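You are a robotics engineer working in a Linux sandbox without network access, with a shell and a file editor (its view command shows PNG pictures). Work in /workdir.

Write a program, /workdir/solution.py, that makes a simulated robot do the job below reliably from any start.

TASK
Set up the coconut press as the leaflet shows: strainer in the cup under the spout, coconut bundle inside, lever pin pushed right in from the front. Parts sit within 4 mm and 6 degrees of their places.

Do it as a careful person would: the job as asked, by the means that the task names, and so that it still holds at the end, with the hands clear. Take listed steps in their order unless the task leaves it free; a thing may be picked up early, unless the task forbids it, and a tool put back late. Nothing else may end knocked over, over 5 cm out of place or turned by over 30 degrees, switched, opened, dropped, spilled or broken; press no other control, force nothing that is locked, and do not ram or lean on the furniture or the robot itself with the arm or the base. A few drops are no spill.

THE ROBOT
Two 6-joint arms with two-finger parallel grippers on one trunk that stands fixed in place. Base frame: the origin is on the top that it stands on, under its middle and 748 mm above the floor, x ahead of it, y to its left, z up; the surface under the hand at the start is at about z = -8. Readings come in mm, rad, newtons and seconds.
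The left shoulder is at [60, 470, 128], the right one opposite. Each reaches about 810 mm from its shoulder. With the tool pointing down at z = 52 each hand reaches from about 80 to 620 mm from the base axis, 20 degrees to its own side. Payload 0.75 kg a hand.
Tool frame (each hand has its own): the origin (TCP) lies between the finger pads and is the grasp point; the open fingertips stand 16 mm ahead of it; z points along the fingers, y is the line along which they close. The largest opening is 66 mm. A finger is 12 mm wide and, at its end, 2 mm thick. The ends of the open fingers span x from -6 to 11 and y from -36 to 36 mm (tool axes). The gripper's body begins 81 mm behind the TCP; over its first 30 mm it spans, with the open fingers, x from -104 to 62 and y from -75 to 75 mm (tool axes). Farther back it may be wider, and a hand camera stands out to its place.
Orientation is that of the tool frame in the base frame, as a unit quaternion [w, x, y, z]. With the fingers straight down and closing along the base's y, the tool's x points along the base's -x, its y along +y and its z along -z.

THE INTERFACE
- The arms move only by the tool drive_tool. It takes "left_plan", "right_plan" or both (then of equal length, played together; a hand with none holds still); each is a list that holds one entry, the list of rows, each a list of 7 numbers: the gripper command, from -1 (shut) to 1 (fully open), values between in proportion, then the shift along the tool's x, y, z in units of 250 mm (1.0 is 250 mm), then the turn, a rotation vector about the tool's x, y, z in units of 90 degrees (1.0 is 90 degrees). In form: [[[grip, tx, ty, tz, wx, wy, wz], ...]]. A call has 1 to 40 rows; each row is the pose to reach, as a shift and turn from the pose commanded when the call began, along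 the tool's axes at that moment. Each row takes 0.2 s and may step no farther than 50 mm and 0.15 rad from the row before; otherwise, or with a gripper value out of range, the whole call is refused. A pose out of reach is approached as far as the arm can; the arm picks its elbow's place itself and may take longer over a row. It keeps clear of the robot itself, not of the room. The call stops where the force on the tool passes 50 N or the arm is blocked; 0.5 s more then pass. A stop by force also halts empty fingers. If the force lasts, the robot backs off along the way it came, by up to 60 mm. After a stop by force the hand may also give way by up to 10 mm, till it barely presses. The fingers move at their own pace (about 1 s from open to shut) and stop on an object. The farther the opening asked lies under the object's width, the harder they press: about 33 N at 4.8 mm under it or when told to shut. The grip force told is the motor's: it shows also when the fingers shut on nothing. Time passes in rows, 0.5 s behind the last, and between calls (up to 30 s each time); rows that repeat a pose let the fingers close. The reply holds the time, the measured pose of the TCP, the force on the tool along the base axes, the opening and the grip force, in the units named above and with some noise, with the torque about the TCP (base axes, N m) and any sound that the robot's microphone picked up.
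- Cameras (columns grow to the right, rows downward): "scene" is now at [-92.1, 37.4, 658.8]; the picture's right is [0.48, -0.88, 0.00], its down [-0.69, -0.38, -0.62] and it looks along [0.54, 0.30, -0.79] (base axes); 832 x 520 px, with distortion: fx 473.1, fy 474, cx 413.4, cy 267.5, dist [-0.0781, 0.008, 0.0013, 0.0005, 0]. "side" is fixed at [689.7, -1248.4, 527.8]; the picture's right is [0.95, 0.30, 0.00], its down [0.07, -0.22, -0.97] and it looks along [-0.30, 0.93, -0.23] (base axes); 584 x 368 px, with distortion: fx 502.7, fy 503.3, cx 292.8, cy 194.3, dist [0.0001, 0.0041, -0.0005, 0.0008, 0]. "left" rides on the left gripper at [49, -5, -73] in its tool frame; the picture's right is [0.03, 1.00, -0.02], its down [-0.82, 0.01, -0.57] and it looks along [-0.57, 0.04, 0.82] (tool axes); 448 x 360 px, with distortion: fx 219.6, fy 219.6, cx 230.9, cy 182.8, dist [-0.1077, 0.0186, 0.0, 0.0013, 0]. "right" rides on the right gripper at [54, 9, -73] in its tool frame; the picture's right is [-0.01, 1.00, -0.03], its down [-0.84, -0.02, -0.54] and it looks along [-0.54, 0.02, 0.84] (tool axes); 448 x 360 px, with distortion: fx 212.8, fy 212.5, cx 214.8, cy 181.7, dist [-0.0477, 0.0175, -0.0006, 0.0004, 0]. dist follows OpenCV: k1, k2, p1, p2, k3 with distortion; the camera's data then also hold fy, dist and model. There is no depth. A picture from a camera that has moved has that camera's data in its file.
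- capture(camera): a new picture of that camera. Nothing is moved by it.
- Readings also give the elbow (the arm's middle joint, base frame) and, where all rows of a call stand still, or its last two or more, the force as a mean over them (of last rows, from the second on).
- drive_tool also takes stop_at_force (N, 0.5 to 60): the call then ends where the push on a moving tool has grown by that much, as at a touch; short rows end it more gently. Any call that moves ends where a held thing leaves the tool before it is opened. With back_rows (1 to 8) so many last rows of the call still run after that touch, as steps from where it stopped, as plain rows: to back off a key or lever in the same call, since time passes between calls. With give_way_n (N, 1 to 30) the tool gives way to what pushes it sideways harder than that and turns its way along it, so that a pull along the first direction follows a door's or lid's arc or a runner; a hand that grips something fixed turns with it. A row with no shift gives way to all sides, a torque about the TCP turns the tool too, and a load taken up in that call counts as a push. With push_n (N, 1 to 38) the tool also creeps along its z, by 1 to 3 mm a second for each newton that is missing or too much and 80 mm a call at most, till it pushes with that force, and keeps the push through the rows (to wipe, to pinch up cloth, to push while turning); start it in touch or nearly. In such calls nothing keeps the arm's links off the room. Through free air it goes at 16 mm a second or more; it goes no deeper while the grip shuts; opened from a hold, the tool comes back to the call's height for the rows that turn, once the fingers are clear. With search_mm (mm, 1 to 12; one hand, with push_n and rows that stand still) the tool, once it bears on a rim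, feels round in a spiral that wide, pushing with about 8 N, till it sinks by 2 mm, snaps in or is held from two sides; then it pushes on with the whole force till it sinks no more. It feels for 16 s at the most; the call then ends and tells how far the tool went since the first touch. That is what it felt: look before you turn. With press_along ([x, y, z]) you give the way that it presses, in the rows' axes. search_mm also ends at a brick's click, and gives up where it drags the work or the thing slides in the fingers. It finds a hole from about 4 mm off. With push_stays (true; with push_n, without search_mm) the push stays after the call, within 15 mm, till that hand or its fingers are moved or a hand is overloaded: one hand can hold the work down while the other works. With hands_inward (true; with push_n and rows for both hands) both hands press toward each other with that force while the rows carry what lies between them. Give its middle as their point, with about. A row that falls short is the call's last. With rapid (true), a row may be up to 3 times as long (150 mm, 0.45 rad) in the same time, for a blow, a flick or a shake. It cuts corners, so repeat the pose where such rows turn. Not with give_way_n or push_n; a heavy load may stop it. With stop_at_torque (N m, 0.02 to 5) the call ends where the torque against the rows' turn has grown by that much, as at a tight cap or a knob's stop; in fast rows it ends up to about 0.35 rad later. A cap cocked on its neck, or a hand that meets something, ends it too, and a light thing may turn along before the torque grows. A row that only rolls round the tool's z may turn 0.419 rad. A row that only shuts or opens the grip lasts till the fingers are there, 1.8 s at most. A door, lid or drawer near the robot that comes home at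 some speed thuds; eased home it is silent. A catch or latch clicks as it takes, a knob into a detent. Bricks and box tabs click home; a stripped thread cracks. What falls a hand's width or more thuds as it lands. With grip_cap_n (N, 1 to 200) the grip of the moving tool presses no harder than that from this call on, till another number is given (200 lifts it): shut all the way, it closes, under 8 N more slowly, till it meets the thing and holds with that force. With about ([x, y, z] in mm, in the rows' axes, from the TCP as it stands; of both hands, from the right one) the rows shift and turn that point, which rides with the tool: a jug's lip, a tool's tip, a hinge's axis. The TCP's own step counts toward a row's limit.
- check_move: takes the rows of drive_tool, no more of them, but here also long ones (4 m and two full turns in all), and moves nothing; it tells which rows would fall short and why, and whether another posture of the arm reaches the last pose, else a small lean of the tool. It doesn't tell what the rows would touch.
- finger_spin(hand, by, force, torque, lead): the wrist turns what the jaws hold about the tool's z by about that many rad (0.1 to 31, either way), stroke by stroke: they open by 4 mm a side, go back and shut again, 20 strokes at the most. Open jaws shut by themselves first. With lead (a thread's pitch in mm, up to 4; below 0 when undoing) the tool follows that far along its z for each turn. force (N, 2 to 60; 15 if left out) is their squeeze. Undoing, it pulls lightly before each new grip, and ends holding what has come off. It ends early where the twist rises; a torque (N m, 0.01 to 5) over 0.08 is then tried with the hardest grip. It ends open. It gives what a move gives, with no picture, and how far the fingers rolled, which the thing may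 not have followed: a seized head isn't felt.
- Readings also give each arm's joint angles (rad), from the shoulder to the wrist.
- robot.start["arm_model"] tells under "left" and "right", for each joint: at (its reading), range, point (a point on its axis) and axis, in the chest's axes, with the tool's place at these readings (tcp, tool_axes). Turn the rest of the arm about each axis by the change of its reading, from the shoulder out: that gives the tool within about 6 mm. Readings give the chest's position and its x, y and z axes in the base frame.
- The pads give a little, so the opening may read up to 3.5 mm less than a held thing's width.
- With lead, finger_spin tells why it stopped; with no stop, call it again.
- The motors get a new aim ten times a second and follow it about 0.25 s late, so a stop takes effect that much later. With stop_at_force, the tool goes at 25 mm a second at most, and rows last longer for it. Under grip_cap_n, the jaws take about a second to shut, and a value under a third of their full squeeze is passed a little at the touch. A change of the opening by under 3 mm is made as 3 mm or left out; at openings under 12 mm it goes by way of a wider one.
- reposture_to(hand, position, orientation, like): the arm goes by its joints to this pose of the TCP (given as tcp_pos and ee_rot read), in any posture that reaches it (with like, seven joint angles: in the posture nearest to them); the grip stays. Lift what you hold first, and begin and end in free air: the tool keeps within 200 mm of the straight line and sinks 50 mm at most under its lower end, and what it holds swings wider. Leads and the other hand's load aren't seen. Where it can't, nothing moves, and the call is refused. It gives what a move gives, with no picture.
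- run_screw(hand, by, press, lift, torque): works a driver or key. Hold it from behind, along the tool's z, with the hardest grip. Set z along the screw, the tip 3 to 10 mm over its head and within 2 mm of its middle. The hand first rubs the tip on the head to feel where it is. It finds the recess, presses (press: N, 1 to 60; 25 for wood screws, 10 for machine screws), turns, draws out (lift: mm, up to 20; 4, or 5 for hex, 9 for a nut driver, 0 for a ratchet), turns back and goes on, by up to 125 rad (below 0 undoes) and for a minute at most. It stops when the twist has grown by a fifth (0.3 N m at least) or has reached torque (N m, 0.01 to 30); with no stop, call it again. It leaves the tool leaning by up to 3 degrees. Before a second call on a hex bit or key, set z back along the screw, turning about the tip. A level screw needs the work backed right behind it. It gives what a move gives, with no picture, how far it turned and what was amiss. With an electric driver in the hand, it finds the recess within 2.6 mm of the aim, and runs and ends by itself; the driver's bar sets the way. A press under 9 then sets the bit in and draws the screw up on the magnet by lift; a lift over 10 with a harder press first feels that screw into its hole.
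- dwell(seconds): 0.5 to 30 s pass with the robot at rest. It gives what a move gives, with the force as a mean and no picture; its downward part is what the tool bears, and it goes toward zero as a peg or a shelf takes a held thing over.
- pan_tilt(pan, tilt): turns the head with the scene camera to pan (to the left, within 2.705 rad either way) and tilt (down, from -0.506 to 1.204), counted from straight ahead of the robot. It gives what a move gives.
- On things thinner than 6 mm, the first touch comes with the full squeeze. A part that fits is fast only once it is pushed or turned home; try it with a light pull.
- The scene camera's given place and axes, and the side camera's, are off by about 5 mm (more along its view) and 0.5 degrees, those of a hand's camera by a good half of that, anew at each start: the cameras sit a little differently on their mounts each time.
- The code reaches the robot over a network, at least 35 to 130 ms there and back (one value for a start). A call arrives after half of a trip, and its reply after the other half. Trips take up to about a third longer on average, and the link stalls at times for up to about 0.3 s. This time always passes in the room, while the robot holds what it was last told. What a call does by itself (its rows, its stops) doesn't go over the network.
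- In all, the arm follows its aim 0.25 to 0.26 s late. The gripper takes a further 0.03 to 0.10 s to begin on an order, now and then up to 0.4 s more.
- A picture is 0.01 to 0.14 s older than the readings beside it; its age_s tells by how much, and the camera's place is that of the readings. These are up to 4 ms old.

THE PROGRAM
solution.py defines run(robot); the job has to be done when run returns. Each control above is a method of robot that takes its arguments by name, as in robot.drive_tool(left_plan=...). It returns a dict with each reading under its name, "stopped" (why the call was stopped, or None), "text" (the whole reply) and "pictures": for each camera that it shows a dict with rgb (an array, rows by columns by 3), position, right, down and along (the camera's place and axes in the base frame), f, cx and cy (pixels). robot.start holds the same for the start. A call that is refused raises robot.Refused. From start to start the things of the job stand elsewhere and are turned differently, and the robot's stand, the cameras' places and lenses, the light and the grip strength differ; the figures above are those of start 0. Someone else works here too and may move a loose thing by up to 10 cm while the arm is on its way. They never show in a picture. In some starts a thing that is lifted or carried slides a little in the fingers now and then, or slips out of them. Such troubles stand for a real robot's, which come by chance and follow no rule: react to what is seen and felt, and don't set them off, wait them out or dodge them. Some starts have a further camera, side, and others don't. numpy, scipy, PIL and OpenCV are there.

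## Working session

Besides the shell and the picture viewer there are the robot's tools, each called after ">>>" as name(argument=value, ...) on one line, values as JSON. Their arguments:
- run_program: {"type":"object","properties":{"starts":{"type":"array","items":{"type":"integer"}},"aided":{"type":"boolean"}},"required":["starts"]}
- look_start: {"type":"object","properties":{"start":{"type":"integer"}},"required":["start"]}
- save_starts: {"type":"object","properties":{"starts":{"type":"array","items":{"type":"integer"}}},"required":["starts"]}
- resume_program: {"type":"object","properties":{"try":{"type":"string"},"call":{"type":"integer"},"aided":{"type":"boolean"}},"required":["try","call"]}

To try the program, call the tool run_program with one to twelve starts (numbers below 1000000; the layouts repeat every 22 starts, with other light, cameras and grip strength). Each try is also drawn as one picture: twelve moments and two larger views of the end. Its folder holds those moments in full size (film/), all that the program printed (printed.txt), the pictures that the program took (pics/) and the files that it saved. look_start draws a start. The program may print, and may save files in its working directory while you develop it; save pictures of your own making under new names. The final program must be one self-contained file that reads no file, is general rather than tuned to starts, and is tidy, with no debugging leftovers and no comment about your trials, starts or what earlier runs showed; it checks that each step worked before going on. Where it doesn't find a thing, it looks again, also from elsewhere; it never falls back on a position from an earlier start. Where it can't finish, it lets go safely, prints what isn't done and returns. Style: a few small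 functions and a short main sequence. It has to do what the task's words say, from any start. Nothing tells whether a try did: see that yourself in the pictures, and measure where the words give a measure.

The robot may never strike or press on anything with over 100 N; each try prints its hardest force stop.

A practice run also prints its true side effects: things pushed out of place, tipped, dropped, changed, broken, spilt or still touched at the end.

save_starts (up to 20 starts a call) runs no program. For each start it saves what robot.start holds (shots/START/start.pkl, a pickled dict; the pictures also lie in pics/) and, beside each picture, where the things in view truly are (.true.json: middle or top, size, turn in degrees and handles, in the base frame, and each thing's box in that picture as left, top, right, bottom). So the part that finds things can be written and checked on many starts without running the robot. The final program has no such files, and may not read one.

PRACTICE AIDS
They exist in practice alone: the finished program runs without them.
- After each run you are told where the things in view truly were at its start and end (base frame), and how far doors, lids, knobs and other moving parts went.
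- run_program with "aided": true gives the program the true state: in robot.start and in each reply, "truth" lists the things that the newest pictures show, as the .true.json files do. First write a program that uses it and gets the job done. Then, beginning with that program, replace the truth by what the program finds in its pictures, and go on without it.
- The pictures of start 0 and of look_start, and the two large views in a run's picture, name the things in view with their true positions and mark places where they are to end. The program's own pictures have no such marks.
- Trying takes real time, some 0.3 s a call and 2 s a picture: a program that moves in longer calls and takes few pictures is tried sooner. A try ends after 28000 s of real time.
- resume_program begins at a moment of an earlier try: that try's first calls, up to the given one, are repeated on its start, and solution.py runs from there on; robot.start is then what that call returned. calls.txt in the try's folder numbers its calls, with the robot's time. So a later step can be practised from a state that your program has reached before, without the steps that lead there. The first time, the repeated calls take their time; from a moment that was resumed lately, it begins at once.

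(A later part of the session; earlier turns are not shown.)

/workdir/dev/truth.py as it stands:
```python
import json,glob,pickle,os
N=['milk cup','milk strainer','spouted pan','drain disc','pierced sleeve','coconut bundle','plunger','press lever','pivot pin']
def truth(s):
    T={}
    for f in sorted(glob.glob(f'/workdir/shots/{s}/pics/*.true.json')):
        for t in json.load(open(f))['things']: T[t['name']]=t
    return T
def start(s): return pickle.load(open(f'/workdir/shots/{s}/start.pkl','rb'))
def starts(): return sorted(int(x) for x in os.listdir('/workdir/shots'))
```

```bash
cd /workdir && cat src/g_*.py src/h_*.py src/i_*.py
```

```text
# ---------------------------------------------------------------- moving a hand

class Setback(Exception):
    """A step has not gone as it should."""


class Hand:
    """One arm. Poses and joint angles are the calibrated ones, unless they are called told."""

    def __init__(self, rig, side):
        self.rig, self.side = rig, side
        self.aim = links(side, self.told_joints - sag(self.told_joints))[2]
        self.bias, self.extra_play = np.zeros(6), np.zeros(6)
        self.grip, self.tip_error = 1.0, np.eye(4)
        self.holds, self.load = None, None

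    @property
    def told_joints(self):
        return np.degrees(np.delete(self.rig.reading[self.side + "_joint angles"], 2)) * JOINT_SIGNS[self.side]

    @property
    def width(self):
        return self.rig.reading[self.side + "_gripper_width"]

    @property
    def offsets(self):
        return self.rig.calibration.errors(self.side)[1]

    @property
    def base(self):
        return shift(*self.rig.calibration.errors(self.side)[2])

    @property
    def joints(self):
        return self.told_joints + self.offsets

    @property
    def aimed_joints(self):
        return joints_for(self.side, self.aim) + self.offsets

    @property
    def tool(self):
        return self.frames(self.joints)[2]

    @property
    def held(self):
        return self.load.at(self.tool @ self.load.pose)

    def frames(self, joints):
        upper, fore, tool = self.base @ links(self.side, joints)
        return upper, fore, tool @ self.tip_error

    def joints_at(self, tool):
        return joints_for(self.side, inv(self.base) @ tool @ inv(self.tip_error))

    def joints_near(self, tool):
        return np.clip(self.joints_at(tool), *JOINT_RANGE)

    def between(self, waypoints, pace):
        """Joint angles along the waypoints, so close that the tool goes about `pace` mm from each to the next."""
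        steps = []
        for start, end in itertools.pairwise(waypoints):
            tools = [links(self.side, joints)[2] for joints in np.linspace(start, end, 5)]
            moves = np.array([step_between(*pair) for pair in itertools.pairwise(tools)])
            count = int(4 * max(norm(moves[:, :3], axis=1).max(), 4.5 * norm(moves[:, 3:], axis=1).max()) / pace) + 1
            steps += list(np.linspace(start, end, count + 1)[1:])
        return steps

    def send(self, poses, **options):
        rows = [[self.grip, *(step_between(self.aim, pose) / np.repeat([250, 90], 3)).tolist()] for pose in poses]
        reply = self.rig.reading = self.rig.robot.drive_tool(**{self.side + "_plan": [rows]}, **options)
        self.aim = poses[-1]
        if reply["stopped"] or "out of reach" in reply["text"]:
            self.aim, self.bias = links(self.side, self.told_joints)[2], np.zeros(6)
            raise Setback(f"the {self.side} arm was stopped: {reply['stopped'] or 'out of reach'}")

    def drive(self, aims, pace):
        poses = [links(self.side, joints - self.offsets)[2] for joints in self.between([self.aimed_joints, *aims], pace)]
        poses += poses[-1:]
        for first in range(0, len(poses), 24):
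            self.send(poses[first:first + 24])

    def follow(self, waypoints, pace=30.0):
        """Goes through joint angles, allowing for sag and friction."""
        way = np.clip(waypoints[-1] - [self.joints, *waypoints][-2], -1, 1)
        aims = [joints - sag(joints) + self.bias for joints in waypoints]
        self.drive([*aims[:-1], aims[-1] + way * play(waypoints[-1])], pace)

    def nudge(self, tool):
        """One step to a near pose; from how the joints follow, it learns the middle and width of their play."""
        before, wanted = self.joints, self.joints_at(tool)
        slack = np.maximum(play(wanted) + self.extra_play, 0.03)
        aim = wanted + slack * np.clip((wanted - before) / 0.1, -1, 1)
        self.drive([aim - sag(wanted) + self.bias], 8)
        trail, way = aim - self.joints, np.sign((self.joints - before).round(2))
        surprise = trail - np.where(way, way * slack, np.clip(trail, -slack, slack))
        self.bias = np.clip(self.bias + 0.4 * surprise, -1, 1)
        self.extra_play = np.clip(self.extra_play + 0.1 * surprise * np.where(way, way, np.sign(trail)), -0.25, 0.25)

    def settle(self, tool, within=0.5, tries=8):
        for _ in range(tries):
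            if norm((tool - self.tool)[:3, 3] * [1, 1, 0.4]) < within and norm(turn_of(inv(tool) @ self.tool)) < within:
                break
            self.nudge(tool)

    def creep(self, tool, way=-UP, stride=4.0):
        """Feels along the line that ends at `tool`; returns how far short it is held up."""
        left, learnt = [(tool - self.tool)[:3, 3] @ way], []
        while left[-1] > 0.7:
            learnt.append((self.bias, self.extra_play))
            self.nudge(shift(*-way * max(left[-1] - stride, 0)) @ tool)
            left.append((tool - self.tool)[:3, 3] @ way)
            if len(left) > 4 and left[-5] - left[-1] < 1.5:
                self.bias, self.extra_play = learnt[-4]
                break
        return left[-1]

    def open(self, width=66.0):
        self.grip = float(min(width, 66) / 33 - 1)
        self.send([self.aim] * 2)

    def shut(self, force):
        self.grip = -1.0
        self.send([self.aim] * 8, grip_cap_n=force)


# ---------------------------------------------------------------- ways that keep clear

def fill(block, spacing):
    spans = [np.linspace(a, b, int((b - a) / spacing) + 2) for a, b in zip(block.hull.min(0), block.hull.max(0))]
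    return list(itertools.product(*spans))


FINGER_POINTS = np.vstack([FINGER.hull, FINGER.edges(None, 8)[0]])
PALM_POINTS = np.vstack([fill(block, 20) for block in PALM])
FIXTURES = [Thing([solid]) for solid in (rod(54, -10, 45), rod(38, 0, 700, turn(y=-9.7)),
                                         *[box((-150, 168), (y - 107, y + 107), (-10, 8)) for y in (470, -470)],
                                         *[rod(75, 0, 150, shift(60, y)) for y in (470, -470)])]
AREA = np.array([[-60, -380], [710, 660]])


def least_gap(points, radii, obstacles, gap=40):
    for obstacle in obstacles:
        low, high = obstacle.hull.min(0), obstacle.hull.max(0)
        near = np.maximum(low - points, points - high).max(1) - radii < gap
        if near.any():
            gap = min(gap, (obstacle.distance(points[near]) - radii[near]).min())
    return gap


def clearance(hand, joints, width, obstacles, load=None):
    """The least gap between the arm, with what it carries, and the obstacles."""
    frames = hand.frames(joints)
    tips = FINGER_POINTS + [0, width / 2, 0]
    groups = [(carry(frames[2], np.vstack([tips, tips * [1, -1, 1], *([load.wires[::2]] if load else [])])), 0),
              (carry(frames[2], PALM_POINTS), 5)]
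    groups += [(carry(frames[k], np.linspace(low, high, 8)[:, None] * UP), radius + 5) for k, radius, low, high in ARM[1:]]
    points = np.vstack([group for group, _ in groups])
    radii = np.concatenate([np.full(len(group), radius) for group, radius in groups])
    return least_gap(points, radii, obstacles, min(40, (points[:, 2] - radii)[radii > 0].min() - hand.rig.table))


class Route:
    """Ways for a hand to a pose. A way bends at four points, each at a height, drawn inward and swung aside (mm)."""

    def __init__(self, hand, tool):
        self.hand, self.obstacles = hand, hand.rig.obstacles()
        self.direct = np.linspace(hand.joints, hand.joints_near(tool), 4)
        self.poses = [hand.frames(joints)[2] for joints in self.direct]
        self.ends = [(self.poses[k][:3, 3], self.gap(self.direct[k])) for k in (0, -1)]
        self.lowest = 115
        if hand.load:
            self.relief = Relief(self.obstacles, hand.rig.table, AREA)
            self.lowest = hand.tool[2, 3] - hand.held.hull[:, 2].min() + hand.rig.top_of_loose_parts() + 15

    def gap(self, joints):
        return clearance(self.hand, joints, self.hand.width, self.obstacles, self.hand.load)

    def waypoints(self, way):
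        bends = []
        for pose, (height, inward, aside) in zip(self.poses, way):
            toward = unit((SHOULDERS[self.hand.side] - pose[:3, 3]) * [1, 1, 0])
            moved = shift(*inward * toward + (max(height, self.lowest) - pose[2, 3]) * UP) @ pose
            bends.append(self.hand.joints_near(moved) + np.eye(6)[0] * aside / 7)
        return [self.direct[0], *bends, self.direct[-1]]

    def exposure(self, tools):
        """The way's length; it counts for more where the load is high up or over something."""
        rates = np.full(len(tools), 0.2)
        for k, tool in enumerate(tools if self.hand.load else []):
            points = carry(tool, self.hand.load.wires[::4])
            fall = points[:, 2].min() / 100
            rates[k] += 0.3 * fall + (1 + fall) * self.relief.under(points + 12 * unit(points - points.mean(0))).any()
        return norm(np.diff(np.array(tools)[:, :3, 3], axis=0), axis=1) @ rates[1:]

    def cost(self, way, enough):
        """The cost of a way, reckoned only until it is `enough`, and how much too close it comes to things."""
        steps = [self.direct[0], *self.hand.between(self.waypoints(way), 20)]
        tools = [self.hand.frames(joints)[2] for joints in steps]
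        exposure, shortfall = self.exposure(tools), 0
        for k in RANDOM.permutation(len(steps)):
            if exposure + 200 * shortfall >= enough:
                break
            wanted = min(22, *[gap - 2 + 0.1 * norm(tools[k][:3, 3] - place) for place, gap in self.ends])
            shortfall = max(shortfall, wanted - self.gap(steps[k]))
        return exposure + 200 * shortfall, shortfall

    def best(self):
        least, best = (np.inf, np.inf), None
        top = max(self.lowest, *[place[2] + 10 for place, _ in self.ends])
        for rise, *inward in sorted(itertools.product(range(0, 290, 35), (0, 70, 140), (0, 70, 140)), key=sum):
            way = np.c_[np.full(4, top + rise), np.linspace(*inward, 4), np.zeros(4)]
            if least[1] > 0 and (cost := self.cost(way, least[0])) < least:
                least, best = cost, way
        for _ in range(250):
            change = RANDOM.normal(size=(4, 3)) * RANDOM.choice([25, 80]) * (RANDOM.random((4, 1)) < 0.4)
            way = best + change * [[1, 0.2, 0.2], [1, 1, 1], [1, 1, 1], [1, 1, 1]]
            if change.any() and (self.hand.load or least[1] > 0) and (cost := self.cost(way, least[0]))[0] < least[0]:
                least, best = cost, way
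        if least[1] > 12:
            raise Setback(f"no free way for the {self.hand.side} arm")
        return self.waypoints(best)[1:]


def travel(hand, tool):
    hand.follow(Route(hand, tool).best(), 22 if hand.load else 30)


def effort(hand, tool, width, obstacles, approach, margin):
    """How awkward it is to come to this pose from `approach` away; infinite within `margin` of things or joint limits."""
    postures = [hand.joints_at(shift(*approach * share) @ tool) for share in (0, 0.5, 1)]
    spare = min(((joints - JOINT_RANGE) * [[1], [-1]]).min() for joints in postures)
    gap = np.inf
    for joints in postures:
        if spare < margin or (gap := min(gap, clearance(hand, joints, width, obstacles))) < margin:
            return np.inf
    return 12 / (gap + 2 - margin) + 6 / (spare + 1 - margin) + (joints[5] / 150) ** 2 + (joints[3] / 60) ** 2


# ---------------------------------------------------------------- what stands where

# x, y, z, yaw, pitch and roll of the tool for the first look round, and for resting out of the way.
LOOKOUTS = {"left": [(470, 500, 265, -25, -10, 0), (300, 530, 260, -60, 0, 25), (230, 400, 260, -100, -20, -15),
                     (190, 280, 260, 40, 0, 0), (190, 190, 280, -10, 30, -20), (330, 130, 305, -10, 0, 0),
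                     (430, 260, 300, -100, -5, 10), (340, 340, 270, -30, -20, 0)],
            "right": [(410, -200, 290, 60, -5, 0), (400, -140, 305, 110, 15, -20), (290, -90, 305, 15, 0, 20),
                      (170, -130, 280, 100, -20, 0), (180, -150, 270, 30, 25, -10), (260, -250, 265, 50, 0, 0)]}
RESTS = {"left": (240, 640, 290, 40), "right": (270, -500, 300, 0)}
SURE = 0.33


def tool_pose(x, y, z, *angles):
    return shift(x, y, z) @ pointing(*angles)


class Rig:
    """The robot, and what it knows of the things before it."""

    def __init__(self, robot):
        self.robot, self.reading, self.calibration = robot, robot.start, Calibration()
        self.hands = {side: Hand(self, side) for side in SHOULDERS}
        self.things, self.last_seen, self.table_tints = {}, {}, {}

    @property
    def size(self):
        return self.things["press"].size

    @property
    def table(self):
        return self.calibration.table

    def mounted(self):
        """The press and the parts that are on it."""
        return ["press"] + [name for name in PARTS if name in self.things and self.things[name].hull[:, 2].min() > self.table + 12]

    def top_of_loose_parts(self):
        return max([self.table] + [thing.hull[:, 2].max() for thing in self.others("leaflet", "bottle", *self.mounted())])

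    def lose(self, name):
        self.last_seen[name] = self.things.pop(name)

    def others(self, *names):
        return [thing for name, thing in self.things.items() if name not in names]

    def obstacles(self, *names):
        return FIXTURES + self.others(*names)

    def look(self, camera):
        own = self.hands.get(camera)
        view = View(camera, self.robot.capture(camera=camera)["pictures"][camera], own and own.told_joints)
        view.pose = self.calibration.correct(view)
        view.arms = [(hand, hand.told_joints, hand.width) for hand in self.hands.values()]
        self.mask(view)
        return view

    def mask(self, view):
        view.robot_solids = []
        for hand, joints, width in view.arms:
            frames = hand.frames(joints + hand.offsets)
            view.robot_solids += fingers(frames[2], width) + ([] if hand.side == view.camera else arm_solids(frames))

    def gaze(self, place):
        """A picture by the head's camera."""
        tilt = np.arctan2(660 - place[2], np.hypot(place[0] + 110, place[1]))
        self.reading = self.robot.pan_tilt(pan=float(np.arctan2(place[1], place[0] + 110)), tilt=float(min(tilt, 1.2)))
        return self.look("scene")

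    def rest(self, but=None):
        for side, hand in self.hands.items():
            if hand is not but and norm(hand.tool[:3, 3] - RESTS[side][:3]) > 50:
                travel(hand, tool_pose(*RESTS[side]))

    def sweep(self, views, area=AREA):
        return Sweep(views, self.table_tints, Relief(self.obstacles(), self.table, area))


def look_round(rig):
    views = []
    for side, hand in rig.hands.items():
        for lookout in LOOKOUTS[side]:
            travel(hand, tool_pose(*lookout))
            views.append(rig.look(side))
        rig.rest()
    return views + [rig.gaze((290, 250, 0)), rig.gaze((230, 0, 0))]


def calibrate(rig, views):
    for view in views:
        rig.calibration.add(view)
    if rig.calibration.solve((30, 20, 10, 6, 4, 3, 2, 1.5, 1.2, 1, 0.7, 0.6, 0.6)) > 0.7:
        raise Setback("the pictures don't agree")
    for side, hand in rig.hands.items():
        own = [view for view in views if view.camera == side]
        errors = []
        for view in own:
            tool, view.robot_solids = hand.frames(view.joints + hand.offsets)[2], []
            tips = fit(Thing(fingers(np.eye(4), 66, FINGERTIP), tool), [view], (1, 1, 1))[0]
            errors.append(carry(inv(tool), tips.place))
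        hand.tip_error = hand.tip_error @ shift(*np.median(errors, 0))
    top = np.c_[RANDOM.uniform((100, -200), (500, 550), (2000, 2)), np.full(2000, rig.table)]
    for view in views:
        rig.mask(view)
    for camera in Calibration.FIRST:
        colours = [view.sample(view.project(top[view.sees(top)])[0][None])[0] for view in views if view.camera == camera]
        rig.table_tints[camera] = np.median(tint_of(np.vstack(colours)), 0)


def find_leaflet(rig):
    """A wedge round the points that lie in the largest slanted plane."""
    points = rig.calibration.points[rig.calibration.points[:, 2] > 15]
    triples = points[RANDOM.integers(len(points), size=(300, 3))]
    normals = unit(np.cross(triples[:, 1] - triples[:, 0], triples[:, 2] - triples[:, 0]))
    within = (abs(normals @ points.T - (normals * triples[:, 0]).sum(1)[:, None]) < 3) & normals.any(1)[:, None]
    points = points[within[within.sum(1).argmax()]]
    points = points[norm(points - np.median(points, 0), axis=1) < 330]
    normal = np.linalg.svd(points - points.mean(0), full_matrices=False)[2][2]
    normal *= np.sign(normal[2])
    pose = shift(*points.mean(0)) @ turn(z=heading(-normal))
    across = carry(inv(pose), points)[:, 1]
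    sides = min(across.min() - 15, across.max() - 425), max(across.max() + 15, across.min() + 425)
    foot, top = np.array([0, 285]) + rig.table - pose[2, 3]
    lean = normal[2] / norm(normal[:2])
    return Thing([Block([(x, y, z) for x, z in ((foot * lean, foot), (top * lean, top), (top * lean + 50, foot)) for y in sides])], pose)


def confirm(rig, name, views, guesses, spread):
    """The best of some guesses once they are fitted to the pictures, if these bear it out."""
    fitted = [Guess(*fit(guess.thing, views, spread, rig.others(name)), guess.likeness) for guess in guesses]
    return max((guess for guess in fitted if guess.support > SURE and guess.likeness > 0.08), key=lambda guess: guess.merit, default=None)


def find_standing(rig, name, sweep, sizes):
    guesses = sorted((guess for size in sizes for guess in sweep.standing(name, size)), key=lambda guess: -guess.merit)
    if found := confirm(rig, name, sweep.views, guesses[:4], (3, 3, 1.5, 0, 0, 2, 0.015 * (len(sizes) > 1))):
        rig.things[name] = found.thing
        sweep.relief.add(found.thing)


def survey(rig):
    views = look_round(rig)
    calibrate(rig, views)
    sweep = rig.sweep(views)
    find_standing(rig, "press", sweep, (0.93, 0.97, 1.01, 1.05))
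    if "press" not in rig.things:
        raise Setback("the press is not to be seen")
    rig.things["leaflet"] = find_leaflet(rig)
    sweep.relief.add(rig.things["leaflet"])
    for name in PARTS:
        find_standing(rig, name, sweep, [rig.size])
    find_standing(rig, "bottle", sweep, [1.0])


def look_at(rig, place, count=4):
    """Pictures of a place from several sides, by the nearer hand and by the head."""
    hand = min(rig.hands.values(), key=lambda hand: norm(place - SHOULDERS[hand.side]))
    rig.rest(but=hand)
    stands = [shift(*place) @ pointing(yaw, pitch) @ shift(40, 0, -distance)
              for yaw, pitch, distance in itertools.product(range(0, 360, 30), (-15, 0, 15), (170, 230, 290))]
    stands = [tool for tool in stands if np.isfinite(effort(hand, tool, 66, rig.obstacles(), 10 * UP, 12))]
    views, visited = [], [place + 300 * UP]
    for _ in stands[:count]:
        travel(hand, max(stands, key=lambda tool: norm(visited - tool[:3, 3], axis=1).min() - 0.5 * norm(tool[:3, 3] - place)))
        hand.open()
        visited.append(hand.tool[:3, 3])
        views.append(rig.look(hand.side))
    return views + [rig.gaze(place)]


def check_press(rig, views, hidden_by=(), but=None, focus=None):
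    """Measures the press, with all that is on it, as these pictures show it; most exactly round `focus`."""
    group = [name for name in rig.mounted() if name != but]
    others = [*rig.others(*group), *hidden_by]
    whole = Thing([rig.things[name] for name in group])
    whole, support = track(whole, views, (1.5, 1.5, 1, 0, 0, 0.3), others, rig.things["press"].pose)
    if focus is not None:
        whole = fit(whole, views, (0.9, 0.9, 0.4), others, shift(*focus), 42)[0]
    for name in rig.mounted() if support > 0.7 * SURE else []:
        rig.things[name] = rig.things[name].at(whole.pose @ rig.things[name].pose)


def search(rig, name):
    """Looks for a part round where it was last seen, or else all over the table."""
    last = rig.last_seen.pop(name, None)
    if last:
        middle = last.hull.mean(0)[:2] if name != "lever" else carry(last.frame, [70, 0, 0])[:2]
        views = look_at(rig, np.r_[middle, min(last.place[2], 70)])
        check_press(rig, views)
        sweep = rig.sweep(views, np.clip([middle - 260, middle + 260], *AREA))
    else:
        rig.rest()
        sweep = rig.sweep(look_round(rig))
    found = confirm(rig, name, sweep.views, sweep.standing(name, rig.size), (3, 3, 1.5, 0, 0, 2))
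    if not found or found.merit < 0.75:
        guesses = sweep.tumbled(name, rig.size, heading(last.pose[:, 0]) if last else -90)
        other = confirm(rig, name, sweep.views, guesses + [Guess(last, 0, 0.25)] * bool(last), (3, 3, 3, 5, 5, 5))
        found = other if other and (not found or other.merit > found.merit + 0.08) else found
    if not found:
        raise Setback(f"the {name} is not to be seen")
    rig.things[name] = found.thing
```

```bash
cd /workdir && cat src/j_*.py src/k_*.py; cat dev/build.sh dev/hook.py dev/sm.py dev/vf.py dev/load.py
```

```text
# ---------------------------------------------------------------- how each part is taken and where it goes

class Part(NamedTuple):
    host: str        # what it goes onto
    seat: tuple      # its origin from the host's, in the press's axes
    depth: float     # how far it travels between first touch and release
    pinch: tuple     # where the pads take it
    width: float     # its thickness there
    slack: float     # how much wider the fingers open to let it go
    force: float     # the grip that it bears (N)


PARTS = {"cup": Part("press", (-98.3, 0, 22), 6, (0, 0, 37), 58, 10, 12),
         "strainer": Part("cup", (0, 0, 36), 12, (0, 0, 20), 59, 10, 12),
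         "pan": Part("press", (0, 0, 92), 7, (0, 44.8, 16), 2.5, 10, 40),
         "disc": Part("pan", (0, 0, 4), 7, (0, 0, 10), 58, 5, 20),
         "sleeve": Part("disc", (0, 0, 0), 12, (0, 31.5, 62), 2.2, 10, 40),
         "bundle": Part("sleeve", (0, 0, 12), 19, (0, 0, 27), 53, 8, 4),
         "plunger": Part("sleeve", (0, 0, 51.5), 23, (0, 0, 41), 32, 10, 25),
         "lever": Part("press", (-89.7, 0, 218), 29, (97, 0, 0), 22, 10, 40),
         "pin": Part("press", (100.3, -30.8, 218), 45, (-2, 0, 0), 21, 14, 40)}
ROUND = ("cup", "strainer", "disc", "sleeve", "bundle", "plunger")
SPINS = [turn(z=angle) for angle in range(0, 360, 15)]
BUNDLE_FALL = 44.5
BETWEEN_ARMS = np.array([220, 10, 0])


class Goal(NamedTuple):
    pose: np.ndarray   # where the part is let go
    way: np.ndarray    # the direction from which it comes
    depth: float
    on_press: bool


class Move(NamedTuple):
    effort: float
    hand: Hand = None
    twist: np.ndarray = None   # the part as the fingers hold it, from the part as it lies
    grip: np.ndarray = None    # the tool, from the part as the fingers hold it
    goal: Goal = None


def symmetries(thing, name):
    """The changes of a part's pose after which it fits the same."""
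    if name in ("lever", "pin"):
        return [turn(x=angle) for angle in range(0, 360, 60 if name == "pin" else 180)]
    if name in ("disc", "sleeve") and tilt_of(thing.pose) > 60:
        return SPINS + [shift(z=thing.solids[0].high * thing.size) @ turn(x=180) @ spin for spin in SPINS]
    return SPINS if name in ROUND else SPINS[:1]


def seat_of(rig, name):
    part, press = PARTS[name], rig.things["press"]
    seat = shift(*rig.things[part.host].place - press.place) @ press.pose @ shift(*np.multiply(part.seat, rig.size))
    return seat @ turn(z=90) if name == "pin" else seat


def goal_of(rig, name):
    seat = seat_of(rig, name)
    way = -seat[:3, 0] if name == "pin" else UP
    return Goal(shift(z=BUNDLE_FALL * rig.size * (name == "bundle")) @ seat, way, PARTS[name].depth * rig.size, True)


def mouth_of(rig, name):
    """Where the part first meets what it goes into."""
    goal = goal_of(rig, name)
    leading = {"lever": (190, 0, -14), "pin": (58, 0, 0)}.get(name, (0, 0, 0))
    return carry(goal.pose, np.multiply(leading, rig.size)) + goal.depth * goal.way


def seated(rig, name):
    if name not in rig.things or PARTS[name].host not in rig.things:
        return False
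    off = inv(seat_of(rig, name)) @ rig.things[name].pose
    slant = tilt_of(off) if name in ROUND else norm(turn_of(off)) if name != "pin" else 0
    leeway = 3 if name == "bundle" else 1
    return norm(off[:3, 3]) < 3.8 * leeway and slant < 4.5 * leeway


def opening(rig, name, slack=14):
    return min(66, PARTS[name].width * rig.size + slack)


def grips(rig, name):
    """Ways to take a part: the drawback, the tool's pose from the part's, and the fingers' lean as they close."""
    pinch = np.array(PARTS[name].pinch)
    holds = [(0, shift(*pinch * [1, side, 1] * rig.size)) for side in {1, -1 if pinch[1] else 1}]
    pitches, leans = (0, 12, -12, 24, -24, 35, -35, 45, -45), (0,)
    if name == "pan":
        holds = [(0, spin @ hold) for _, hold in holds for spin in SPINS if (spin @ hold)[0, 3] > -35]
    elif name == "lever":
        holds += [(abs(x) / 20, shift(x) @ holds[0][1]) for x in (-24, 24, 48)]
        holds += [(9, shift(48 * rig.size) @ turn(x=roll)) for roll in (45, -45)]
        pitches, leans = pitches[:5], (0, 7, -7, 14, -14)
    elif name == "pin":
        pitches, leans = (25, 15, 35), (0, 10, -10, 30, -30)
    return sorted(((drawback + ((pitch - pitches[0]) / 17) ** 2 + abs(lean) / 5, hold @ pointing(0, pitch) @ shift(*-PAD), lean)
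                   for (drawback, hold), pitch, lean in itertools.product(holds, pitches, leans)), key=lambda way: way[0])


def delivery(rig, name, thing, hand, grip, goal, margin):
    """The effort of bringing a part to its goal with this grip, and the easiest of its like poses there."""
    width, obstacles, approach = opening(rig, name, 2), rig.obstacles(name), (goal.depth + 25) * goal.way
    return min(((effort(hand, goal.pose @ spin @ grip, width, obstacles, approach, margin), spin)
                for spin in symmetries(thing.at(goal.pose), name)), key=lambda choice: choice[0])


def plan(rig, name, thing, goal):
    """The easiest move of a part to a goal."""
    best = Move(np.inf)
    for (drawback, grip, lean), hand in itertools.product(grips(rig, name), rig.hands.values()):
        giving = None
        for twist in (spin @ turn(x=lean) for spin in symmetries(thing, name)):
            tool = thing.pose @ twist @ grip
            if tool[2, 2] < -0.45 and drawback + (giving or 0) + 1 < best.effort:
                total = drawback + effort(hand, tool, opening(rig, name), rig.obstacles(name), -50 * tool[:3, 2], 1)
                if total < best.effort:
                    giving = giving or delivery(rig, name, thing, hand, grip, goal, 1)[0]
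                    best = min(best, Move(total + giving, hand, twist, grip, goal), key=lambda move: move.effort)
    return best


def free_spots(rig, name, near):
    """Goals on the table with room round them, the nearest first."""
    thing = Thing(SHAPES[name], size=rig.size)
    places = np.array(list(itertools.product(range(100, 460, 20), range(-120, 560, 20), [rig.table - thing.hull[:, 2].min()])))
    offered = [1000 * UP]
    for place in places[np.argsort(norm(places - near, axis=1))]:
        for yaw in ([0] if name in ROUND else [0, 90, 45, -90]) if norm(offered - place, axis=1).min() > 50 else []:
            pose = shift(*place) @ turn(z=yaw - 90 * (name != "pin"))
            if least_gap(carry(pose, thing.wires), np.zeros(len(thing.wires)), rig.obstacles(name)) > 28:
                offered.append(place)
                yield Goal(pose, UP, 2, False)


def next_move(rig, name):
    """The move to the part's seat if that is easy, else to a spot on the table from which it is."""
    thing, seat = rig.things[name], goal_of(rig, name)
    best = plan(rig, name, thing, seat)
    for patience, spot in zip(range(12, 60, 4), free_spots(rig, name, BETWEEN_ARMS)):
        if best.effort < patience:
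            break
        move = plan(rig, name, thing, spot)
        if move.effort + 5 < best.effort:
            move = move._replace(effort=move.effort + plan(rig, name, thing.at(spot.pose), seat).effort + 3)
            best = min(best, move, key=lambda move: move.effort)
    if not best.hand:
        rig.lose(name)
        raise Setback(f"the {name} can't be taken as it lies")
    return best


# ---------------------------------------------------------------- the job

PECKS = [(0, 0), (0, 0), (1.4, 0), (-1.4, 0), (0, 1.4), (0, -1.4)]


def freedom(name, spread):
    """The bundle is too uneven for one picture to tell its distance."""
    return np.multiply(spread, (1, 1, 0, 0, 0.4, 0) if name == "bundle" else 1)


def check_part(rig, name, view, spread):
    """Measures a part that should lie where it is known to."""
    thing, support = track(rig.things[name], [view], freedom(name, spread) * [1, 1, 1, 1, 1, name not in ROUND], rig.others(name))
    if support < SURE:
        rig.lose(name)
        raise Setback(f"the {name} is not where it should be")
    rig.things[name] = thing


def withdraw(hand, width):
    hand.open(width)
    back = -hand.tool[:3, 2]
    hand.creep(shift(*25 * back) @ hand.tool, back, 9)
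    hand.follow([hand.joints_near(shift(*15 * back) @ hand.tool)])
    hand.open()


def let_go(rig, hand):
    name = hand.holds
    rig.things[name], hand.holds, hand.load = hand.held, None, None
    withdraw(hand, opening(rig, name, PARTS[name].slack))


def check_load(rig, hand):
    """Measures how the part lies in the fingers; returns the picture."""
    name, view = hand.holds, rig.look(hand.side)
    held, support = track(hand.held, [view], freedom(name, (2, 0.5, 2, 1.5, 4, 1.5)), rig.others(), hand.tool @ shift(*PAD))
    if support < 0.6 * SURE or hand.width < 0.4 * PARTS[name].width:
        let_go(rig, hand)
        rig.lose(name)
        raise Setback(f"the {name} is not in the fingers")
    hand.load = held.at(inv(hand.tool) @ held.pose)
    return view


def take(rig, name, move):
    def grasp():
        return rig.things[name].pose @ move.twist @ move.grip

    hand = move.hand
    rig.rest(but=hand)
    travel(hand, grasp() @ shift(z=-50))
    hand.open()
    check_part(rig, name, rig.look(hand.side), (2.5, 2.5, 1.2, 0, 0, 1.5))
    hand.open(opening(rig, name))
    hand.follow([hand.joints_near(grasp() @ shift(z=-25))], 12)
    hand.settle(grasp() @ shift(z=-25), 0.8)
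    check_part(rig, name, rig.look(hand.side), (1, 1, 0.5, 0, 0, 0.5))
    if hand.creep(grasp(), grasp()[:3, 2], 6) > 3:
        withdraw(hand, opening(rig, name))
        rig.lose(name)
        raise Setback(f"the fingers don't get round the {name}")
    thing = rig.things.pop(name)
    hand.holds, hand.load = name, thing.at(inv(hand.tool) @ thing.pose @ move.twist)
    hand.shut(PARTS[name].force)
    hand.follow([hand.joints_near(shift(z=45) @ hand.tool)], 10)


def bring_in(rig, hand, goal, spin):
    """Lines the part up by sight and eases it in; where it is held up, it tries again a little to the side."""
    def tool(back=0.0, aside=(0, 0)):
        across = np.cross(goal.pose[:3, 1], goal.way) * aside[0] + goal.pose[:3, 1] * aside[1]
        return shift(*goal.way * back + across) @ goal.pose @ shift(-4 * butts) @ spin @ inv(hand.load.pose)

    name, butts = hand.holds, hand.holds == "lever" and goal.on_press
    travel(hand, tool(goal.depth + 25))
    for gap, aside in [(12, (0, 0))] + [(4, aside) for aside in PECKS]:
        view = check_load(rig, hand)
        if goal.on_press:
            check_press(rig, [view], [hand.held], focus=mouth_of(rig, name))
            goal = goal_of(rig, name)
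        hand.settle(tool(goal.depth + gap, aside), gap / 9)
        if gap < 12:
            if hand.creep(tool(0, aside), -goal.way) < 3.2 or not goal.on_press:
                return butts and hand.creep(shift(*4.5 * goal.pose[:3, 0]) @ tool(), goal.pose[:3, 0], 2)
            hand.creep(tool(goal.depth + gap), goal.way, 9)
    hand.creep(tool(goal.depth + 25), goal.way, 9)
    raise Setback(f"the {name} is held up short of its place")


def put(rig, hand, goal):
    name = hand.holds
    check_load(rig, hand)
    awkward, spin = delivery(rig, name, hand.load, hand, inv(hand.load.pose), goal, -4)
    if np.isinf(awkward):
        raise Setback(f"the {name} can't be brought in as it is held")
    bring_in(rig, hand, goal, spin)
    let_go(rig, hand)
    view = rig.look(hand.side)
    if goal.on_press:
        check_seat(rig, name, view)
    else:
        check_part(rig, name, view, (1.5, 1.5, 1.5, 1.5, 1.5, 1.5))


def check_seat(rig, name, view):
    """Measures a part that was just put in, and what it went onto."""
    if name == "bundle":
        rig.things[name] = rig.things[name].at(seat_of(rig, name))
    check_press(rig, [view], but=name)
    if PARTS[name].host in ("pan", "sleeve"):
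        check_part(rig, PARTS[name].host, view, (1, 1, 0, 0, 0, 0.5))
    check_part(rig, name, view, (1.5, 1.5, 1.5, 1.5, 1.5, 1.5))
    if seated(rig, name) and name not in ("bundle", "lever", "pin"):
        thing = rig.things[name]
        rig.things[name] = thing.at(shift(*thing.place[:2], seat_of(rig, name)[2, 3]) @ turn(z=heading(thing.pose[:, 0])))
        check_part(rig, name, view, (1, 1, 0, 0, 0, 0.5))


def set_down(rig, hand):
    """Puts what the hand holds onto a free spot of the table."""
    for spot in itertools.islice(free_spots(rig, hand.holds, hand.held.place), 60):
        if delivery(rig, hand.holds, hand.load, hand, inv(hand.load.pose), spot, 1)[0] < 6:
            return put(rig, hand, spot)
    raise Setback(f"there is no room to put the {hand.holds} down")


def advance(rig, name):
    """One step toward getting a part into its place."""
    if hand := next((hand for hand in rig.hands.values() if hand.holds), None):
        goal = goal_of(rig, name)
        if hand.holds == name and np.isfinite(delivery(rig, name, hand.load, hand, inv(hand.load.pose), goal, -4)[0]):
            put(rig, hand, goal)
        else:
            set_down(rig, hand)
    elif name not in rig.things:
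        search(rig, name)
    else:
        move = next_move(rig, name)
        take(rig, name, move)
        put(rig, move.hand, move.goal)


def run(robot):
    rig = Rig(robot)
    survey(rig)
    for name in PARTS:
        for _ in range(8):
            if seated(rig, name):
                break
            try:
                advance(rig, name)
            except Setback:
                pass
        else:
            break
    rig.rest()
#!/bin/bash
# build.sh [state.pkl] : solution.py with the dev hook; with a state file, for resume_program
cd /workdir; cat src/*.py dev/hook.py > solution.py
[ -n "$1" ] && printf '\ndef survey(g): _S["calls"]=_restore(g,pickle.load(open("%s","rb")))\n' "$(realpath $1)" >> solution.py
python -m py_compile solution.py


# ======== development hook (not part of the final program)
import pickle,time,traceback,sys
np.set_printoptions(precision=1,suppress=True,linewidth=200)
_S={'rig':None,'n':0,'calls':0,'t0':time.process_time()}; _log=open('dev.txt','w'); _pk=open('fits.pkl','wb')
def dbg(*a):
    g=_S['rig']; print('[%d %.0fs]'%(_S['calls'],time.process_time()-_S['t0']),*a,file=_log,flush=True)
def _name(t): return next((k for k,v in SHAPES.items() if v is t.solids),'tips' if isinstance(t.solids[0],Block) else 'whole')
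def _flat(t): return [(_name(x),t.pose@x.pose,x.size) for x in t.solids] if _name(t)=='whole' else [(_name(t),t.pose,t.size)]
def _wrap(obj,key,after=None,before=None):
    old=obj[key] if isinstance(obj,dict) else getattr(obj,key)
    def new(*a,**k):
        if before: before(*a,**k)
        r=old(*a,**k)
        if after: after(r,*a,**k)
        return r
    obj.__setitem__(key,new) if isinstance(obj,dict) else setattr(obj,key,new)
def _fit(r,thing,views,spread,others=(),pivot=None):
    if _name(thing)=='tips': return
    pv=thing.pose if pivot is None else pivot
    if len(views)<7:
        _S['n']+=1; pickle.dump((_S['n'],_flat(thing),_flat(r[0]),r[1],spread,pv,[x for o in others if isinstance(o,Thing) and _name(o) in SHAPES for x in _flat(o)],[(v.camera,v.picture,v.pose,[(h.side,h.frames(j+h.offsets),w) for h,j,w in v.arms]) for v in views]),_pk); _pk.flush()
        dbg('  fit#%d'%_S['n'],_name(thing),'%.2f'%r[1],step_between(pv,r[0].pose@inv(thing.pose)@pv))
_wrap(globals(),'track',_fit); _wrap(globals(),'fit',lambda r,*a:len(a)==6 and _fit(r,*a[:5]))
_wrap(View,'__init__',lambda r,v,c,p,j:setattr(v,'picture',dict(p)))
_wrap(Rig,'__init__',lambda r,g,robot:_S.update(rig=g))
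_wrap(Calibration,'solve',lambda r,c,t:dbg('calibration %.2f px, table %.1f'%(r,c.table),len(c.points)))
def _pv(v): return (v.camera,v.picture,v.pose,[(h.side,h.frames(j+h.offsets),w) for h,j,w in v.arms])
_wrap(globals(),'confirm',lambda r,g,n,*a:dbg('find',n,*((r.thing.place,'yaw %.0f tilt %.0f sup %.2f like %.2f'%(heading(r.thing.pose[:,0]),tilt_of(r.thing.pose),r.support,r.likeness)) if r else ('none',))))
_wrap(Rig,'sweep',lambda r,g,V,area=AREA:pickle.dump((_S.get('name'),_S.get('last'),area,[_pv(v) for v in V],_state(g)),open('sweep_%d.pkl'%_S['calls'],'wb')))
_wrap(globals(),'search',None,lambda g,n:_S.update(name=n,last=g.last_seen[n].pose if n in g.last_seen else None))
_wrap(globals(),'survey',lambda r,g:dbg('size %.3f'%g.size,[h.tip_error[:3,3] for h in g.hands.values()]))
_wrap(globals(),'advance',None,lambda g,n:_save(g,n))
_wrap(globals(),'take',None,lambda g,n,m:dbg('TAKE',n,m.hand.side,'effort %.1f'%m.effort,'seat' if m.goal.on_press else m.goal.pose[:2,3],'tilt %.0f'%(180-tilt_of(t:=g.things[n].pose@m.twist@m.grip)),m.hand.joints_at(t).round()))
_wrap(globals(),'put',lambda r,g,h,goal:goal.on_press and dbg(n:=_S['put'],'off',step_between(seat_of(g,n),min((g.things[n].pose@(turn(z=a) if n in ROUND else turn(x=a//60*60) if n in('pin','lever') else np.eye(4)) for a in range(360)),key=lambda p:abs(p-seat_of(g,n))[:3,:3].sum()))),lambda g,h,goal:_S.update(put=h.holds))
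_wrap(Hand,'shut',lambda r,h,f:dbg('  shut',h.width,h.rig.reading[h.side+'_gripper_force']))
_wrap(Hand,'nudge',lambda r,h,t:_S.setdefault('e',[]).append('%.0f,%.0f,%.0f'%tuple(10*(h.tool-t)[:3,3])))
_wrap(Hand,'settle',lambda r,h,t,*a,**k:dbg('  settle',len(_S.pop('e',[])),(h.tool-t)[:3,3]))
_wrap(Hand,'creep',lambda r,h,t,*a,**k:dbg('  creep %.1f'%r,*_S.pop('e',[]),'F',np.array(h.rig.reading[h.side+'_wrist_force']).round()))
_wrap(Setback,'__init__',lambda r,e,*a:dbg('SETBACK',*a))
def _state(g):
    c=g.calibration; pk=lambda T:{k:(t.pose,t.size,None if k in SHAPES else t.solids[0].hull) for k,t in T.items()}
    return dict(cal=(c.values,c.mounts,c.points),tints=g.table_tints,things=pk(g.things),last=pk(g.last_seen),loads={k:h.load.pose for k,h in g.hands.items() if h.load},
        hands={k:{a:getattr(h,a) for a in('aim','bias','extra_play','grip','tip_error','holds')} for k,h in g.hands.items()},calls=_S['calls'])
def _save(g,tag): pickle.dump(_state(g),open('state_%d.pkl'%_S['calls'],'wb'))
def _restore(g,d):
    c=g.calibration; c.values,c.mounts,c.points=d['cal']; g.table_tints=d['tints']
    g.things,g.last_seen=[{k:Thing(SHAPES[k] if h is None else [Block(h)],p,s) for k,(p,s,h) in d.get(key,{}).items()} for key in('things','last')]
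    for k,v in d['hands'].items(): g.hands[k].__dict__.update(v)
    for k,p in d.get('loads',{}).items(): g.hands[k].load=Thing(SHAPES[g.hands[k].holds],p,g.size)
    return d['calls']
class _Count:
    def __init__(s,r): s._r=r
    def __getattr__(s,k):
        f=getattr(s._r,k)
        if k in('start','Refused'): return f
        def g(**kw):
            _S['calls']+=1; r=f(**kw)
            for l in r.get('text','').split('\n'):
                if k=='drive_tool' and not l.startswith(('t:','left','right','chest','head')) and l.strip(): dbg('  TEXT',l[:250])
            if r.get('truth') and k=='capture': _S['truth']=r['truth']
            return r
        return g
_run=run
def run(robot):
    try: _run(_Count(robot))
    except Exception: dbg('CRASH',' | '.join(l.strip() for l in traceback.format_exc().split('\n') if l.strip() and not set(l.strip())<=set('~^') and 'old(' not in l and 'File' not in l)[-400:])
    g=_S['rig']; dbg('END'); _save(g,'end')
# sm.py RUN [-v] : short summary of dev.txt of all starts of a run
import sys,glob,re
for d in sorted(glob.glob(f'/workdir/runs/{sys.argv[1]}*'),key=lambda d:int(d.split('start')[-1])):
    try: L=open(d+'/dev.txt').read().split('\n')
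    except FileNotFoundError: continue
    o=[]
    for l in L:
        m=re.match(r'\[(\d+) (\d+)s\] *(.*)',l)
        if not m: continue
        c,t,x=m.groups(); w=x.split()
        if w[0]=='TAKE': o.append('%s/%s@%s'%(w[1][:4],w[2][0],c))
        elif w[0] in('SETBACK','TEXT','CRASH','NOTE'): o.append('<<%s %s>>'%(c,x.replace('SETBACK ','')))
        elif w[0]=='find' and w[2]=='none': o.append('no-'+w[1])
        elif w[0]=='size': o.append('s'+w[1])
        elif len(w)>1 and w[1]=='off':
            v=[float(k) for k in re.findall(r'-?\d+\.\d*',x)]
            if max(map(abs,v[:3]))>2.2 or max(map(abs,v[3:6]))>3: o.append('off'+str(v).replace(' ',''))
        elif w[0]=='END': o.append('END@%s %ss'%(c,t))
    print(d.split('/')[-1],*o)
# vf.py RUN n1 n2 ... : show fits (append r for raw, b for before, f for full picture)
from load import *
F=fits(sys.argv[1]); T=[]; size=int(os.environ.get('S',380))
for a in sys.argv[2:]:
    f=F[int(a.rstrip('rbf'))]
    for v in f['views']:
        im=overlay(v,[f['before' if 'b' in a else 'after']],others=f['others'],size=size,draw='r' not in a,**(dict(centre=carry(v.pose,[0,0,100]),w=v.rgb.shape[1]) if 'f' in a else {}))
        cv2.putText(im,'%s %s %.2f'%(a,f['names'][-1],f['sup']),(3,14),0,.5,(0,255,255),1); T.append(im)
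sheet(T,n=min(len(T),int(os.environ.get('N',3))))
import os; os.environ["OPENBLAS_NUM_THREADS"]="1"
import glob,pickle,sys,time,os
sys.path.insert(0,'/workdir/dev')
for _f in sorted(glob.glob('/workdir/src/*.py')): exec(compile(open(_f).read(),_f,'exec'))
np.set_printoptions(precision=2,suppress=True,linewidth=170)
def sheet(t,f='/tmp/a.png',n=4):
    t=list(t)
    while len(t)%n: t.append(t[0]*0)
    cv2.imwrite(f,np.vstack([np.hstack(t[i:i+n]) for i in range(0,len(t),n)]))
from truth import N,truth
PARTS9=['cup','strainer','pan','disc','sleeve','bundle','plunger','lever','pin']
def true_thing(k,t,size):
    c=np.array(t['centre'],float); th=Thing(SHAPES[k],turn(z=t['yaw']+(90 if k=='pin' else 0)),size); h=Thing(SHAPES[k],size=size).hull
    return th.at(shift(*(c-carry(th.pose,(h.min(0)+h.max(0))/2)))@th.pose)
def true_things(s):
    T=truth(s); size=max(T['press lever']['size'])/286
    return {k:true_thing(k,T[n],size) for k,n in zip(PARTS9,N) if n in T}
def overlay(v,things,centre=None,w=None,size=300,others=(),gamma=.75,pitch=2.5,robot=True,draw=True):
    X=np.vstack([t.edges(v.eye,pitch)[0] for t in things]); uv,ok=v.project(X); allu=uv[ok]
    uv=uv[v.sees(X,others) if robot else ok]
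    if len(allu)==0 and centre is None: return np.zeros((size,size,3),np.uint8)
    c=(allu.min(0)+allu.max(0))/2 if centre is None else v.project(np.array(centre,float))[0]; w=w or np.ptp(allu,axis=0).max()+20; k=size/w*(1 if v.camera in('scene','side') else 1)
    im=cv2.warpAffine(v.rgb[:,:,::-1],np.array([[k,0,size/2-k*c[0]],[0,k,size/2-k*c[1]]]),(size,size),flags=cv2.INTER_CUBIC)
    im=(255*(im/255.)**gamma).astype(np.uint8)
    if draw:
        for u in (uv-c)*k+size/2: cv2.circle(im,tuple((u*16).astype(int)),12,(255,0,255),-1,cv2.LINE_AA,4)
    return im
def rundir(r): return sorted(glob.glob(f'/workdir/runs/*{r}*' if '_' not in r else f'/workdir/runs/*{r}'))[-1]
def fits(r):
    f=open(rundir(r)+'/fits.pkl','rb'); out={}
    while True:
        try: n,before,after,sup,spread,pv,others,views=pickle.load(f)
        except EOFError: return out
        mk=lambda L:[Thing(SHAPES[k],p,s) for k,p,s in L]
        V=[]
        for cam,pic,pose,arms in views:
            v=View(cam,pic,None); v.pose=pose; v.tools={s:fr[2] for s,fr,w in arms}; v.widths={s:w for s,fr,w in arms}
            for s,fr,w in arms: v.robot_solids+=fingers(fr[2],w)+([] if s==cam else arm_solids(fr))
            V.append(v)
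        one=lambda L:mk(L)[0] if len(L)==1 else Thing(mk(L))
        out[n]=dict(names=[k for k,_,_ in before],before=one(before),after=one(after),sup=sup,spread=spread,pivot=pv,others=mk(others),views=V)
_h=open('/workdir/dev/hook.py').read(); exec(_h[_h.index('def _restore'):_h.index('class _Count')])
def rig_from(D):
    class R: start=pickle.load(open('/workdir/shots/0/start.pkl','rb'))
    g=Rig(R); _restore(g,D); return g
def rig_of(r,call=None):
    d=rundir(r); fs=sorted(glob.glob(d+'/state_*.pkl'),key=lambda f:int(f.split('_')[-1][:-4])); return rig_from(pickle.load(open(fs[-1] if call is None else fs[0] if call==0 else f'{d}/state_{call}.pkl','rb')))
def unview(cam,pic,pose,arms):
    v=View(cam,pic,None); v.pose=pose
    for s,fr,w in arms: v.robot_solids+=fingers(fr[2],w)+([] if s==cam else arm_solids(fr))
    return v
def sweep_of(r,call):
    name,last,area,V,D=pickle.load(open(f'{rundir(r)}/sweep_{call}.pkl','rb')); return name,last,area,[unview(*v) for v in V],rig_from(D)
def set_joints(h,j):
    t=np.radians((j-h.offsets)*JOINT_SIGNS[h.side]); h.rig.reading[h.side+'_joint angles']=np.insert(t,2,0)
def why(g,h,tool,width,skip=()):
    j=h.joints_at(tool); return j.round(),{k:round(float(clearance(h,j,width,[t])),1) for k,t in [*g.things.items(),*enumerate(FIXTURES)] if k not in skip and clearance(h,j,width,[t])<8}
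STARTS=(0,1,2,3,4,27,6,7,8,9,10,11,12)
def survey_of(s):
    L=pickle.load(open(glob.glob(f'/workdir/runs/00[67]_start{s}/log.pkl')[0],'rb')); cal=Calibration(); V=[]
    cal.values,cal.points=pickle.load(open('/workdir/dev/g3.pkl','rb'))[s]
    for cam,p,j,w,tag in L['views']:
        if tag: continue
        v=View(cam,p,j.get(cam)); V.append(v); v.pose=cal.correct(v)
        for k in j:
            fr=shift(*cal.errors(k)[2])@links(k,j[k]+cal.errors(k)[1]); v.robot_solids+=fingers(fr[2],w[k])+([] if k==cam else arm_solids(fr))
    return cal,V
```

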